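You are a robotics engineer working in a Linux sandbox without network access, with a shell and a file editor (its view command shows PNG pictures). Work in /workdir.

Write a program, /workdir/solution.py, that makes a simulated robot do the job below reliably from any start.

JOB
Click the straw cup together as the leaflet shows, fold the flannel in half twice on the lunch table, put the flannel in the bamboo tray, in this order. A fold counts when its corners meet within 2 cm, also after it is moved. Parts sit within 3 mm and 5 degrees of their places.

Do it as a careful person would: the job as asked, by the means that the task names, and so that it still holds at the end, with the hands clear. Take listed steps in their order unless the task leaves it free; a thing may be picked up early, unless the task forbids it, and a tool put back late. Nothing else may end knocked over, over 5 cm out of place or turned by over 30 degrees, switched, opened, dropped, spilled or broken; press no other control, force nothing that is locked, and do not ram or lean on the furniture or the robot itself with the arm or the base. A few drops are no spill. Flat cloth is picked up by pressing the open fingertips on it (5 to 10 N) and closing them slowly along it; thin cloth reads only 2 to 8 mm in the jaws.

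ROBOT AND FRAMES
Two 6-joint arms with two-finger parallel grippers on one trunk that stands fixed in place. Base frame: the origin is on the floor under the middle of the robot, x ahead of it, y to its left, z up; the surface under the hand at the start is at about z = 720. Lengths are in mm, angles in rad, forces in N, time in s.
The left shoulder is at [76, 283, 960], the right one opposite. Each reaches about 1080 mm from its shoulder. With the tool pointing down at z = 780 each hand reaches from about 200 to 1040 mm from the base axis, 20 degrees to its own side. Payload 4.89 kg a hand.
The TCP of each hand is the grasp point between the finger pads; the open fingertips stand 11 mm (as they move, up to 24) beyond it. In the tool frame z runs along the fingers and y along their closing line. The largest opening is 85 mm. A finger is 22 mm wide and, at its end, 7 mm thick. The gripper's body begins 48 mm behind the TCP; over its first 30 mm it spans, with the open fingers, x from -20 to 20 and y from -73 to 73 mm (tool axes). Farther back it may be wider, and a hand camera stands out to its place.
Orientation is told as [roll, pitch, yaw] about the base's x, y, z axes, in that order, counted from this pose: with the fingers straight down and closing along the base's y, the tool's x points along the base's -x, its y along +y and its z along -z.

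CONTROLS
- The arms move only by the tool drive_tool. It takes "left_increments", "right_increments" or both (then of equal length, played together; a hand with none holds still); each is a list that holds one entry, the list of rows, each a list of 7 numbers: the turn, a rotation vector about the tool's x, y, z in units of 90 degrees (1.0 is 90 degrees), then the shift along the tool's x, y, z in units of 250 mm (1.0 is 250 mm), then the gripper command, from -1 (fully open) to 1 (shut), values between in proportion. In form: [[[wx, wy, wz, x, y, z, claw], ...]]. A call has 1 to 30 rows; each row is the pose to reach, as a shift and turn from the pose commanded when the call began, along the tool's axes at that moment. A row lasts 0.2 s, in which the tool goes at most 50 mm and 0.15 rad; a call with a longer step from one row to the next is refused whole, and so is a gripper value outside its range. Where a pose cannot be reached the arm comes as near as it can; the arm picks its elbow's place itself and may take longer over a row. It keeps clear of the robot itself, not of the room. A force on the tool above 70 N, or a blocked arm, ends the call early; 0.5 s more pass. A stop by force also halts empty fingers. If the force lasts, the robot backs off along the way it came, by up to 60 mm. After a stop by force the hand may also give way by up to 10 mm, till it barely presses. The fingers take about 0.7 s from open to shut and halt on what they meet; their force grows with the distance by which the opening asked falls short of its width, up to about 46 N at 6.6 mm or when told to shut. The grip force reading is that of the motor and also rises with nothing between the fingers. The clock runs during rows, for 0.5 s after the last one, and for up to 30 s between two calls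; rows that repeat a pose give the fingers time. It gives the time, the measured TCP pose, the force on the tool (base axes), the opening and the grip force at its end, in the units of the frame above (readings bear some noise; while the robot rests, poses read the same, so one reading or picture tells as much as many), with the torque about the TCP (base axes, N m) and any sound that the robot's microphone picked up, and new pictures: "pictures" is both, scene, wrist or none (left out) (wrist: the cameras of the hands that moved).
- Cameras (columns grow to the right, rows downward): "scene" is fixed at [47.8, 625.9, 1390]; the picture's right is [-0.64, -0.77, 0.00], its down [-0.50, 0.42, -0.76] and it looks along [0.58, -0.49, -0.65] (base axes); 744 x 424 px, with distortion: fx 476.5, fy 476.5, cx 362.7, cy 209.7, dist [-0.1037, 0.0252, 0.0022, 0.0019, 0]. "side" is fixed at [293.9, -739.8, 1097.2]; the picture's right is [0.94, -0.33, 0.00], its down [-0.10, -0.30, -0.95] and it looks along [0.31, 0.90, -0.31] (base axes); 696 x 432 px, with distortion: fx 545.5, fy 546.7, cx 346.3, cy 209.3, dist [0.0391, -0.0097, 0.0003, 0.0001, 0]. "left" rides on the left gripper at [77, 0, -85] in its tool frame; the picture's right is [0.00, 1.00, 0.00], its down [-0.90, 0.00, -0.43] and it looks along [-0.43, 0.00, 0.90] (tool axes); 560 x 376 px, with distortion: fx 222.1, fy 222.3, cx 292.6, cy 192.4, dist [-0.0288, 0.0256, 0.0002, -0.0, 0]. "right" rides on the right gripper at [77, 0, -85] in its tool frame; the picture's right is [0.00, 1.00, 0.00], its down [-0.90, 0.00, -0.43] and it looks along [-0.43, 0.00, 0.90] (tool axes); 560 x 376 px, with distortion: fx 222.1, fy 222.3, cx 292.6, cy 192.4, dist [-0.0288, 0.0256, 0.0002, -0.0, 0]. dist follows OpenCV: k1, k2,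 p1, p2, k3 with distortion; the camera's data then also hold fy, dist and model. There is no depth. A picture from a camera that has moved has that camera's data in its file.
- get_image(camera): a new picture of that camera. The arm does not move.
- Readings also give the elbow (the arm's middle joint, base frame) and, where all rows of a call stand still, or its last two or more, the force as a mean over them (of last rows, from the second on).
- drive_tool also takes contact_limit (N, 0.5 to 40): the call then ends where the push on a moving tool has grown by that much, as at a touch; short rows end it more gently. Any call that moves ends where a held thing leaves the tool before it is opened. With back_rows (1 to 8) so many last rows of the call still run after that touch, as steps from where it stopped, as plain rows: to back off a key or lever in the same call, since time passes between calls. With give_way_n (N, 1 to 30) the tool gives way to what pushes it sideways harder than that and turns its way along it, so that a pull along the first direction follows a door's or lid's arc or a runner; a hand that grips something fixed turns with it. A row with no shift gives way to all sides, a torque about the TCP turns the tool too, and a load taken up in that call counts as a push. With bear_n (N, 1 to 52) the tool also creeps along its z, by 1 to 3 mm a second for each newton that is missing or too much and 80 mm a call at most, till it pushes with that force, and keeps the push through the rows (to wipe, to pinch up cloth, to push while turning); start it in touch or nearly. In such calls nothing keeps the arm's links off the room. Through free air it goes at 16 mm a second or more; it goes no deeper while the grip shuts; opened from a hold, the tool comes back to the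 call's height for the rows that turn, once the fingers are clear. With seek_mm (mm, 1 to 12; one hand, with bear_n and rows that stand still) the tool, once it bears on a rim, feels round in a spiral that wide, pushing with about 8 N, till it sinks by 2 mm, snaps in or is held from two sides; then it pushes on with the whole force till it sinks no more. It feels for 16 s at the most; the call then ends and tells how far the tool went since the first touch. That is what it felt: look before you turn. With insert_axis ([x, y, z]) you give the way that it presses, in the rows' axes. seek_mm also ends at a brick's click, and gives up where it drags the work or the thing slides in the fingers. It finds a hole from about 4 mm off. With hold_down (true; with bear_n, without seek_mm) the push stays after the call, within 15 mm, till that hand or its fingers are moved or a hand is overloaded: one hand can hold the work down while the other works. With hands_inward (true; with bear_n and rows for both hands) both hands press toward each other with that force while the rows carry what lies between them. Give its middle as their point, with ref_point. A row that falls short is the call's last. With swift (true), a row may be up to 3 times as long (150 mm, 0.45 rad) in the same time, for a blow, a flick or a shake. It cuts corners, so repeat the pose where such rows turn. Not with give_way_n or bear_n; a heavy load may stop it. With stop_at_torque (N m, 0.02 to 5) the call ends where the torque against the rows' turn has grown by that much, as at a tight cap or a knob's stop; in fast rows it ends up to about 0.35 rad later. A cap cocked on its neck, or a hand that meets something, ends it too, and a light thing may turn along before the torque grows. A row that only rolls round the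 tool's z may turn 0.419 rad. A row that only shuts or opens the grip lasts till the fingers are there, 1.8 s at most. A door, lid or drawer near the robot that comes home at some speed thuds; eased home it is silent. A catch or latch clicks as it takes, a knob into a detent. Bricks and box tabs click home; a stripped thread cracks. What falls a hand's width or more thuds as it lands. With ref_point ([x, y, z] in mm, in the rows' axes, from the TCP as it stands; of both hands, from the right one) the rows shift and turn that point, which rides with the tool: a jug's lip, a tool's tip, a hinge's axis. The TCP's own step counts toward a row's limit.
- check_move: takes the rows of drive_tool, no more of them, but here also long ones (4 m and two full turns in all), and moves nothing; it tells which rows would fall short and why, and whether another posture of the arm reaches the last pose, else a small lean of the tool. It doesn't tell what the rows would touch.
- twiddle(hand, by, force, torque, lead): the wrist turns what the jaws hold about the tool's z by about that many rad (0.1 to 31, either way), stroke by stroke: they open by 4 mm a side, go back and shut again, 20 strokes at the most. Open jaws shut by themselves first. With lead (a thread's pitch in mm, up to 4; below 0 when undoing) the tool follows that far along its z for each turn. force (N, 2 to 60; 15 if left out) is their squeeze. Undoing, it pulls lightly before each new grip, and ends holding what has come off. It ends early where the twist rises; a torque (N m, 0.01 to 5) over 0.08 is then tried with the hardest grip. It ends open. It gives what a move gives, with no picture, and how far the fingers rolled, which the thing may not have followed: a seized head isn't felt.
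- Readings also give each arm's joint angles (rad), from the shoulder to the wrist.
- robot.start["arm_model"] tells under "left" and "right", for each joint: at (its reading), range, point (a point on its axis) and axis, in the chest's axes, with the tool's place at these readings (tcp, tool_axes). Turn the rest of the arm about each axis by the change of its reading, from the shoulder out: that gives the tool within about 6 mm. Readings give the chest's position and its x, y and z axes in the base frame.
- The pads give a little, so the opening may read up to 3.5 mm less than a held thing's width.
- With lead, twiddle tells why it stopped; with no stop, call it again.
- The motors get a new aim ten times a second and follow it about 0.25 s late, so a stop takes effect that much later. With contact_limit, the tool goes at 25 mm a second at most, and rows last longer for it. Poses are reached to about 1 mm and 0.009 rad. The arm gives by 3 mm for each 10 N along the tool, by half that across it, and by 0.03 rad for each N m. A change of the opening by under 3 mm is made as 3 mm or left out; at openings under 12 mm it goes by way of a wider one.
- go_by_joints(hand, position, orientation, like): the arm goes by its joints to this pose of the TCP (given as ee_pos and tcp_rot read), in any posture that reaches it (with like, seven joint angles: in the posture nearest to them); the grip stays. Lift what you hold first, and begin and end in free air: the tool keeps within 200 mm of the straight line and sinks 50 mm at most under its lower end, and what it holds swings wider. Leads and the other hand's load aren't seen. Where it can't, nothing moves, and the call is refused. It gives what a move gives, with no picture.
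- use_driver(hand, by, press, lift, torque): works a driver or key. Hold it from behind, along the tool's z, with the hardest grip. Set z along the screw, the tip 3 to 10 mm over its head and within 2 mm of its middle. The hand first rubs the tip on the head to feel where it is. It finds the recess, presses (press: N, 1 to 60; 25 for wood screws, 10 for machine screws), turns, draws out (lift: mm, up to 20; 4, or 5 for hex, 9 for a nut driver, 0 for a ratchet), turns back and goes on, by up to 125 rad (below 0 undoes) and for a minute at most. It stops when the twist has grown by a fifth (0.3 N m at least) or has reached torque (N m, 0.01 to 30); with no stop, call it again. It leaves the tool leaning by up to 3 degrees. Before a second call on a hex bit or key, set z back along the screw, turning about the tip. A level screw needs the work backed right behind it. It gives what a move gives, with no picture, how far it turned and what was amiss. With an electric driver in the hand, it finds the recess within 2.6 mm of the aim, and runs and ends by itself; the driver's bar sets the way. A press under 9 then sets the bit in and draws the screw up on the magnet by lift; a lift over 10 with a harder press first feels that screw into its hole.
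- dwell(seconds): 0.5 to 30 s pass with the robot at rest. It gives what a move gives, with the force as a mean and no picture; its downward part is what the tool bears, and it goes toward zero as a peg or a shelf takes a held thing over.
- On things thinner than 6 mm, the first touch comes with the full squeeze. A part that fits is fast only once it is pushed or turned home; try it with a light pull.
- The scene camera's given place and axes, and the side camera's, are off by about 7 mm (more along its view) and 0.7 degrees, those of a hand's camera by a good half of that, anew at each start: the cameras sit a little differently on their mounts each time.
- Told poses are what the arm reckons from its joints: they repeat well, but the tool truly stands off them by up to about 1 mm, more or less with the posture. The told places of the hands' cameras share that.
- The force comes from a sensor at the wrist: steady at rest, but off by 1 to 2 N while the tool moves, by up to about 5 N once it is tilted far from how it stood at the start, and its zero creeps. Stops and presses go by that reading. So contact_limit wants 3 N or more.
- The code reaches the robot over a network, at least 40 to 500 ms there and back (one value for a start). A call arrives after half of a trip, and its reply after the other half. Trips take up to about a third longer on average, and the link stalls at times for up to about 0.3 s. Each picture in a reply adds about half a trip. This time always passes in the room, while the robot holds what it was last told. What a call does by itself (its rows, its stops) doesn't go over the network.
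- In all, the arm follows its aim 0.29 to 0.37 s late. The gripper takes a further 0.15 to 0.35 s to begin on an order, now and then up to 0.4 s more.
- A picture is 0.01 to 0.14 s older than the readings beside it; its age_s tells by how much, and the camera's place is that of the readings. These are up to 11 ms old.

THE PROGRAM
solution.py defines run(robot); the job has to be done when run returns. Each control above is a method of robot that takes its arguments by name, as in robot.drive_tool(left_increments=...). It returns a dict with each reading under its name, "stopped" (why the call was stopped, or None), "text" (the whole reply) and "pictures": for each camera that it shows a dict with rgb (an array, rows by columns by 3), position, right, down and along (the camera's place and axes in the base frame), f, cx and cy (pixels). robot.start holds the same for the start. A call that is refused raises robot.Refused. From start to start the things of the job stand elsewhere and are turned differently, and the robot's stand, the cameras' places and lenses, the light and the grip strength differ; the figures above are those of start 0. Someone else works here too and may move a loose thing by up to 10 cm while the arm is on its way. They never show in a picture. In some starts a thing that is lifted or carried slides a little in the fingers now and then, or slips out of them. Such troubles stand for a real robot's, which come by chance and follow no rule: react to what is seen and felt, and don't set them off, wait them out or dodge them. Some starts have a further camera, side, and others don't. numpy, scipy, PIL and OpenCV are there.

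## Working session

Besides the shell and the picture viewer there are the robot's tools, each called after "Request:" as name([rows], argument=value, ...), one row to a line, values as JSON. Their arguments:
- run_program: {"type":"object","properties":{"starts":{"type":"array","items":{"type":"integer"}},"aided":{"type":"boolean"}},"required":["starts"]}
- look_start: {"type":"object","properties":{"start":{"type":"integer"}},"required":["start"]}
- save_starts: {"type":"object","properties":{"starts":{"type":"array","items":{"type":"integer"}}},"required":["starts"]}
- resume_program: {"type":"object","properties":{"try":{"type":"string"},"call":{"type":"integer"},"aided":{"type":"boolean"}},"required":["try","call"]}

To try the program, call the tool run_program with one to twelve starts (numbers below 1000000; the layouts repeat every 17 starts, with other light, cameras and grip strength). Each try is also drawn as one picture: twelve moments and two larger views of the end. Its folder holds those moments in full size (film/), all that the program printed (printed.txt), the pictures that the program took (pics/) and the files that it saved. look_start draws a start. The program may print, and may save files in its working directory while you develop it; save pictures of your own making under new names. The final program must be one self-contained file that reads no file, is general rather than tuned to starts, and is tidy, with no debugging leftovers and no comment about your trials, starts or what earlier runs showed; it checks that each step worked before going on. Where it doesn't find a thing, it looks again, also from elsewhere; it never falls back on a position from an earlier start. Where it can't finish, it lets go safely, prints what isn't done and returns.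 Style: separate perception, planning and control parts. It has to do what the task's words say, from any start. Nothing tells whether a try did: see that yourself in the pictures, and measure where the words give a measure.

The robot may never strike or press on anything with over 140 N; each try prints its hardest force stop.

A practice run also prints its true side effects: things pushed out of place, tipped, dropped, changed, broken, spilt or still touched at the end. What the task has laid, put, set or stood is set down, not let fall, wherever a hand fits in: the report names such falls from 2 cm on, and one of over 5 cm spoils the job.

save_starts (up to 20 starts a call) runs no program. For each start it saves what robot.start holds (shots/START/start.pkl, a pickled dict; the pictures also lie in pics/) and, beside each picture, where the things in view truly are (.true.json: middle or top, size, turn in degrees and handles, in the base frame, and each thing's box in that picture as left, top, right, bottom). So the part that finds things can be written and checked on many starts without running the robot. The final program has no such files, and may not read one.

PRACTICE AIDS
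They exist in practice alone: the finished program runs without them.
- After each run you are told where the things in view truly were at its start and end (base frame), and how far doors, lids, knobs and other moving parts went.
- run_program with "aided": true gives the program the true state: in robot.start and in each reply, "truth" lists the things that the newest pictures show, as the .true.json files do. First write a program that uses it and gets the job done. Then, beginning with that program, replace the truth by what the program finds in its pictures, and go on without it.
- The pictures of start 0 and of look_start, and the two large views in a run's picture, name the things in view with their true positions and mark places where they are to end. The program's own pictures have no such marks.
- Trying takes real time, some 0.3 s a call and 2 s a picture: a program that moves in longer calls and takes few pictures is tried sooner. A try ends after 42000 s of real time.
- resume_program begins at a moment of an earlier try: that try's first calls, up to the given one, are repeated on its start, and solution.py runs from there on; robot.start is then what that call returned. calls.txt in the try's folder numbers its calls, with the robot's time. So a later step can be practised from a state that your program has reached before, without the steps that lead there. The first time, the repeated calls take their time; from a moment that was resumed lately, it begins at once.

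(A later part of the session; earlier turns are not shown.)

View /tmp/a.png

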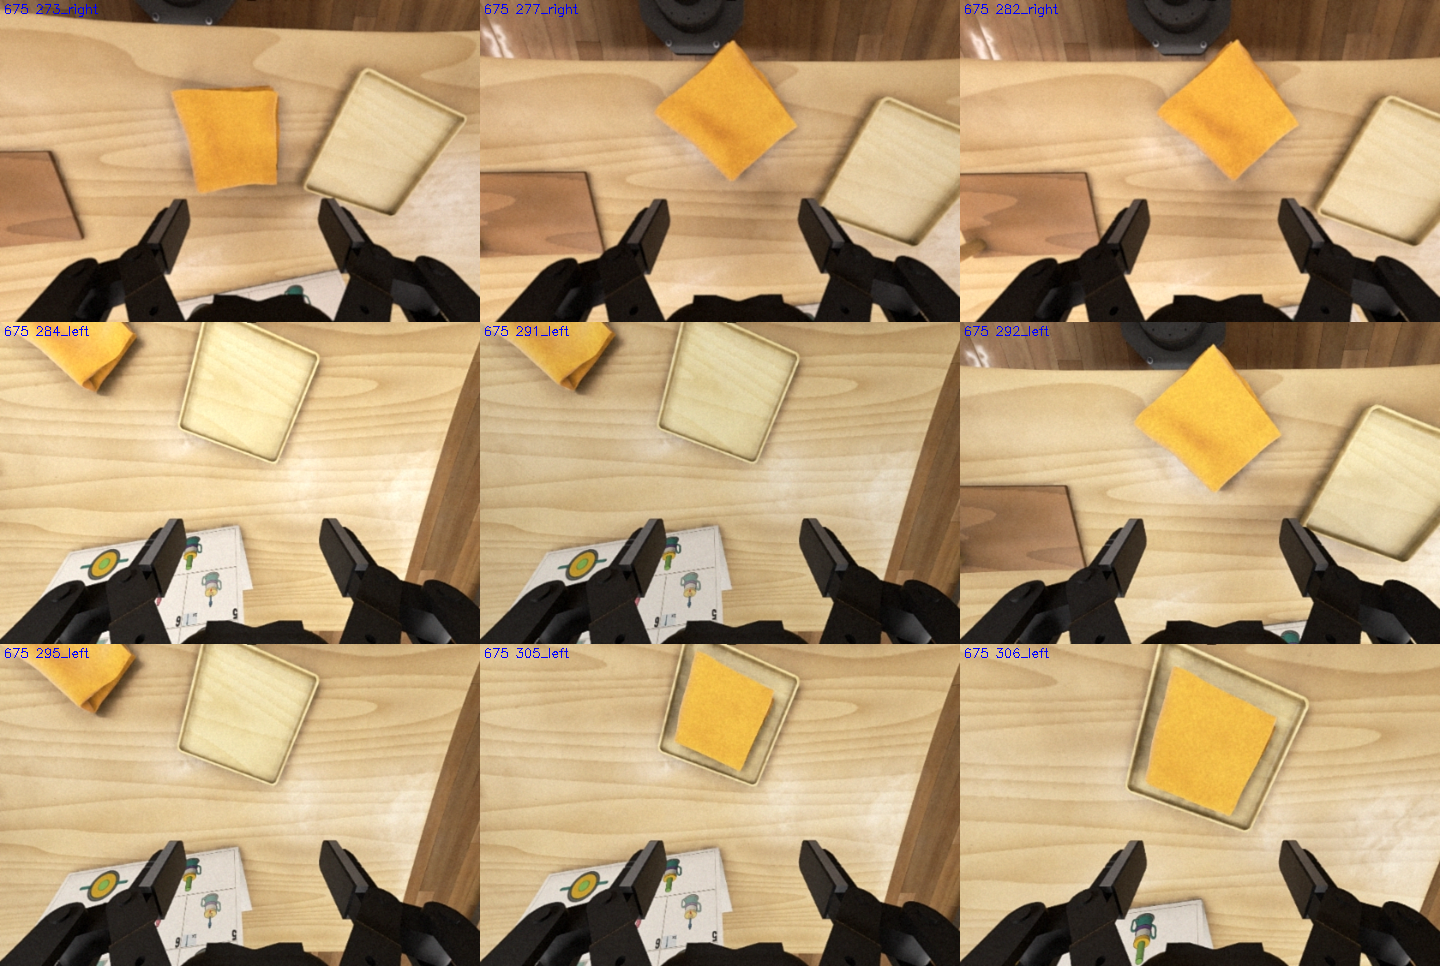

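View /tmp/b.png

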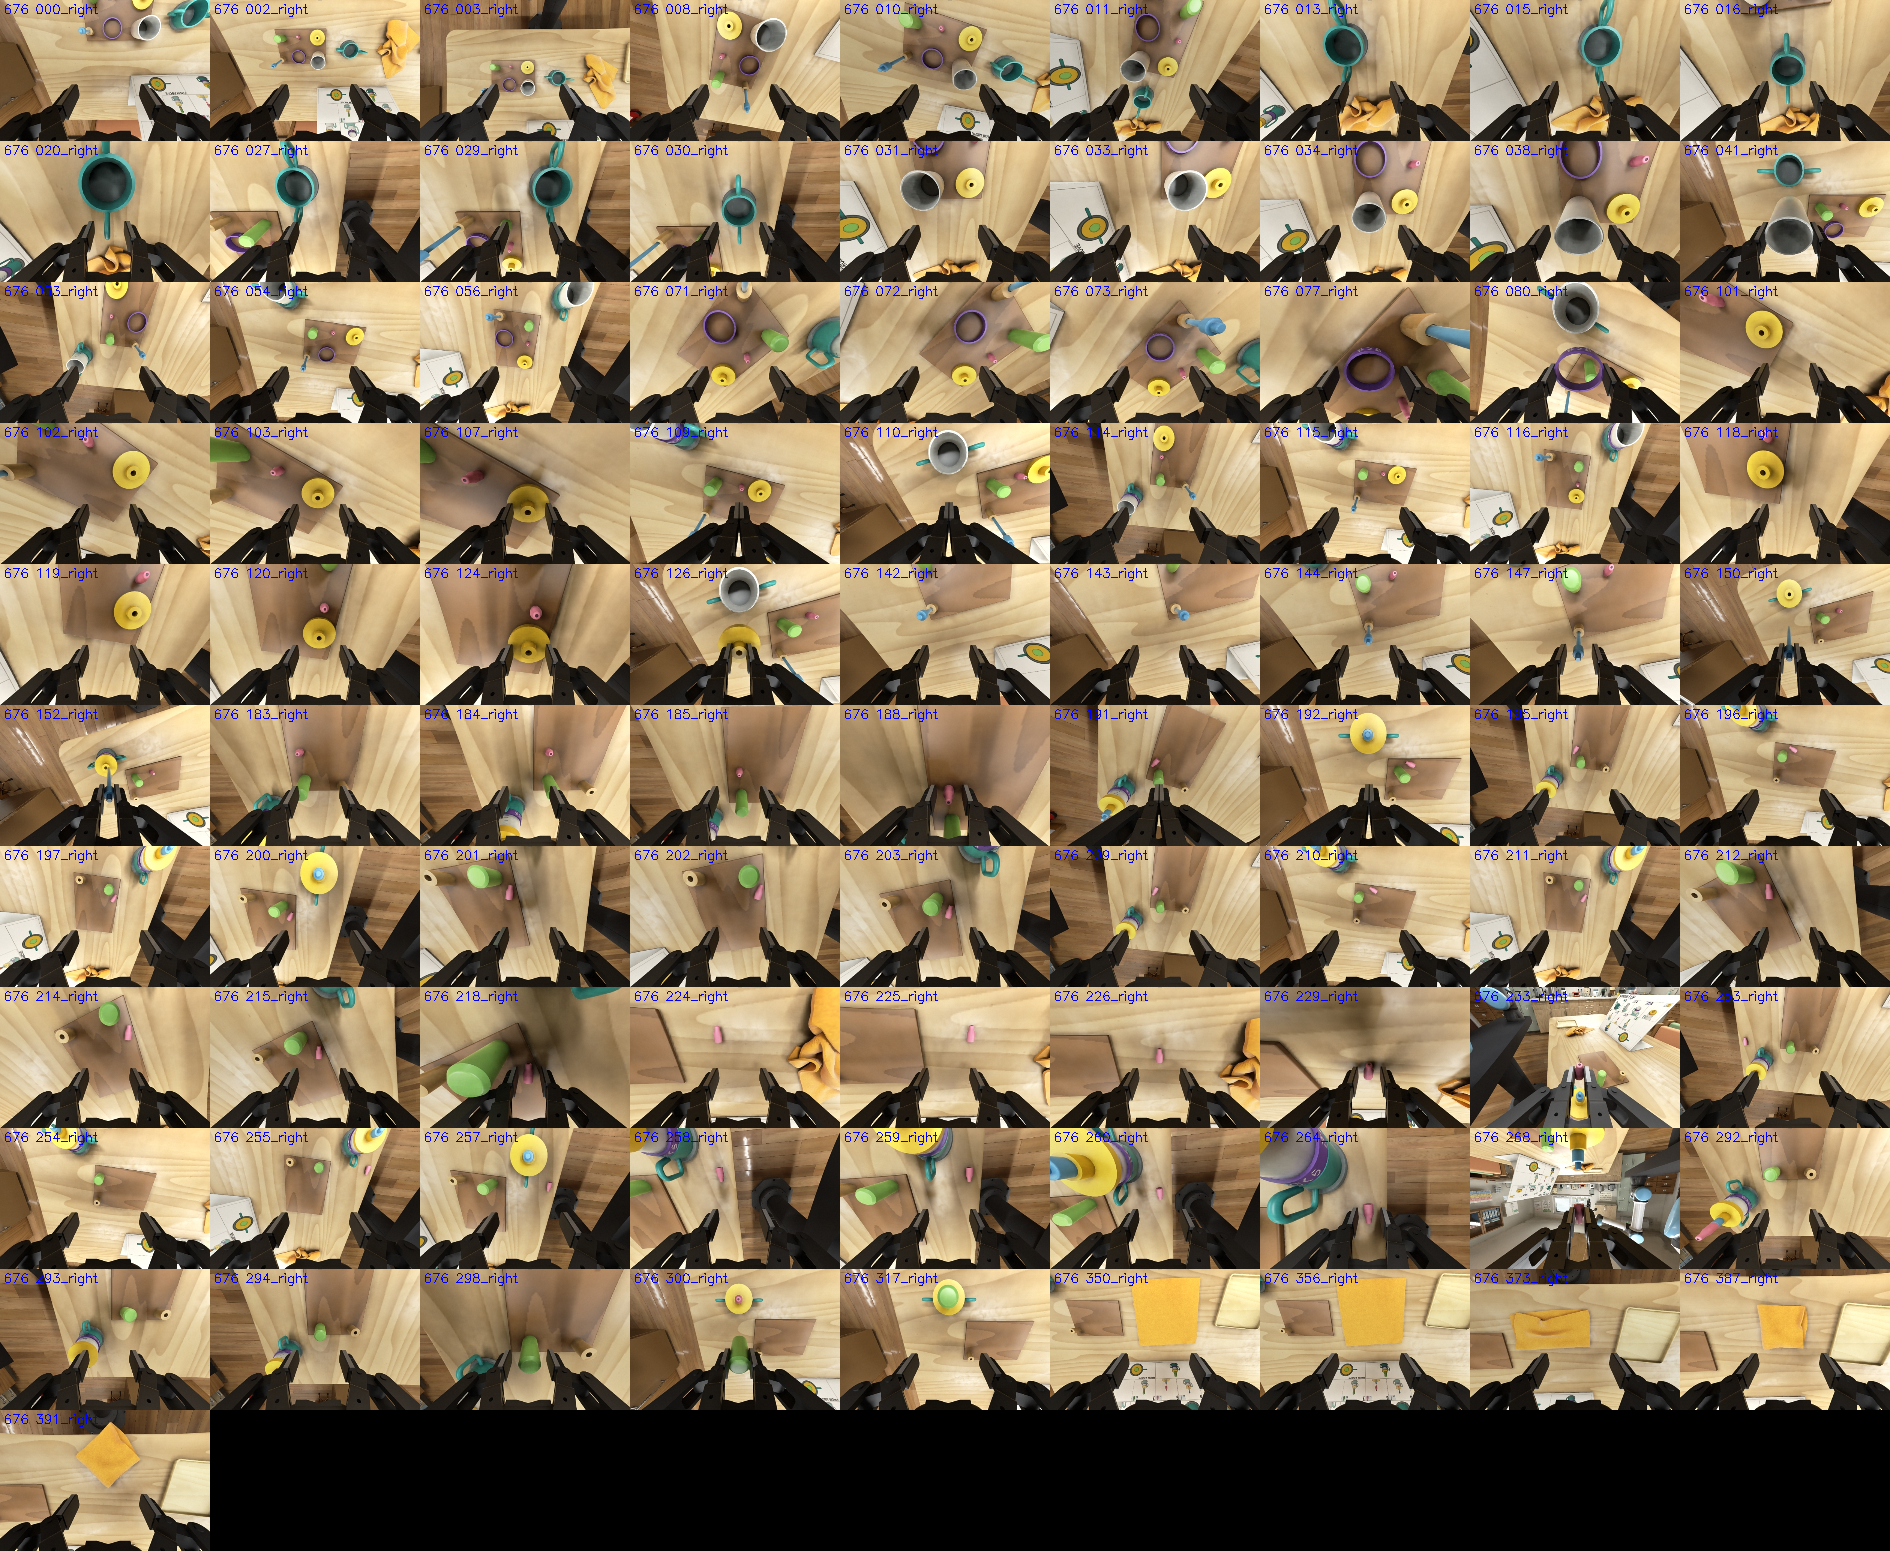

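View /tmp/c.png

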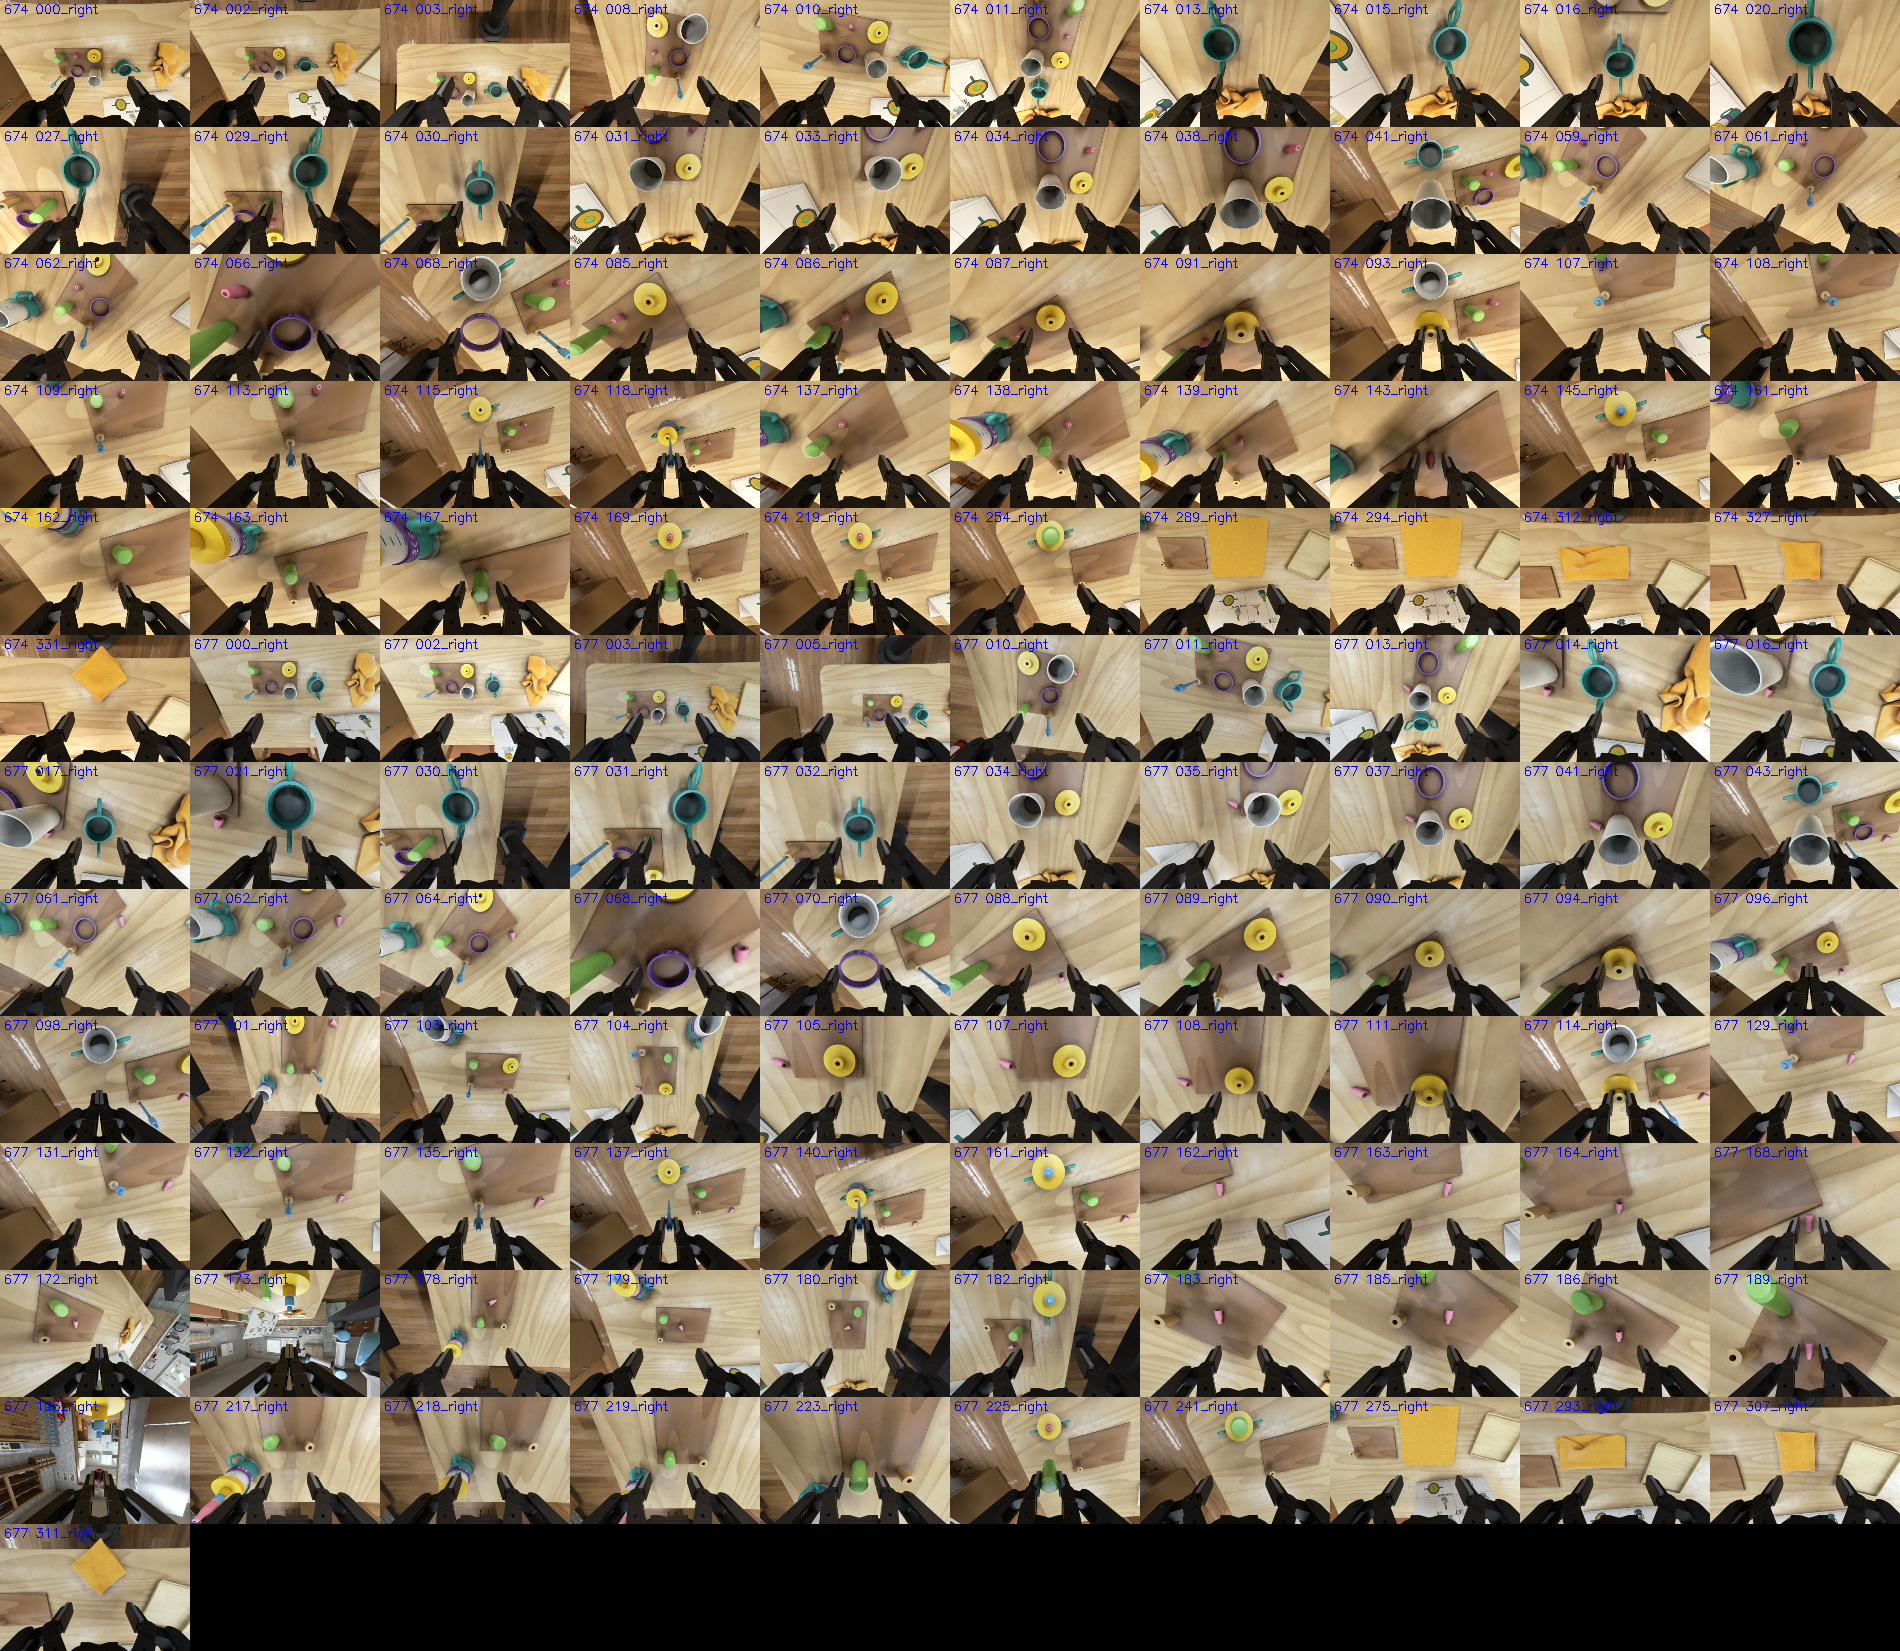

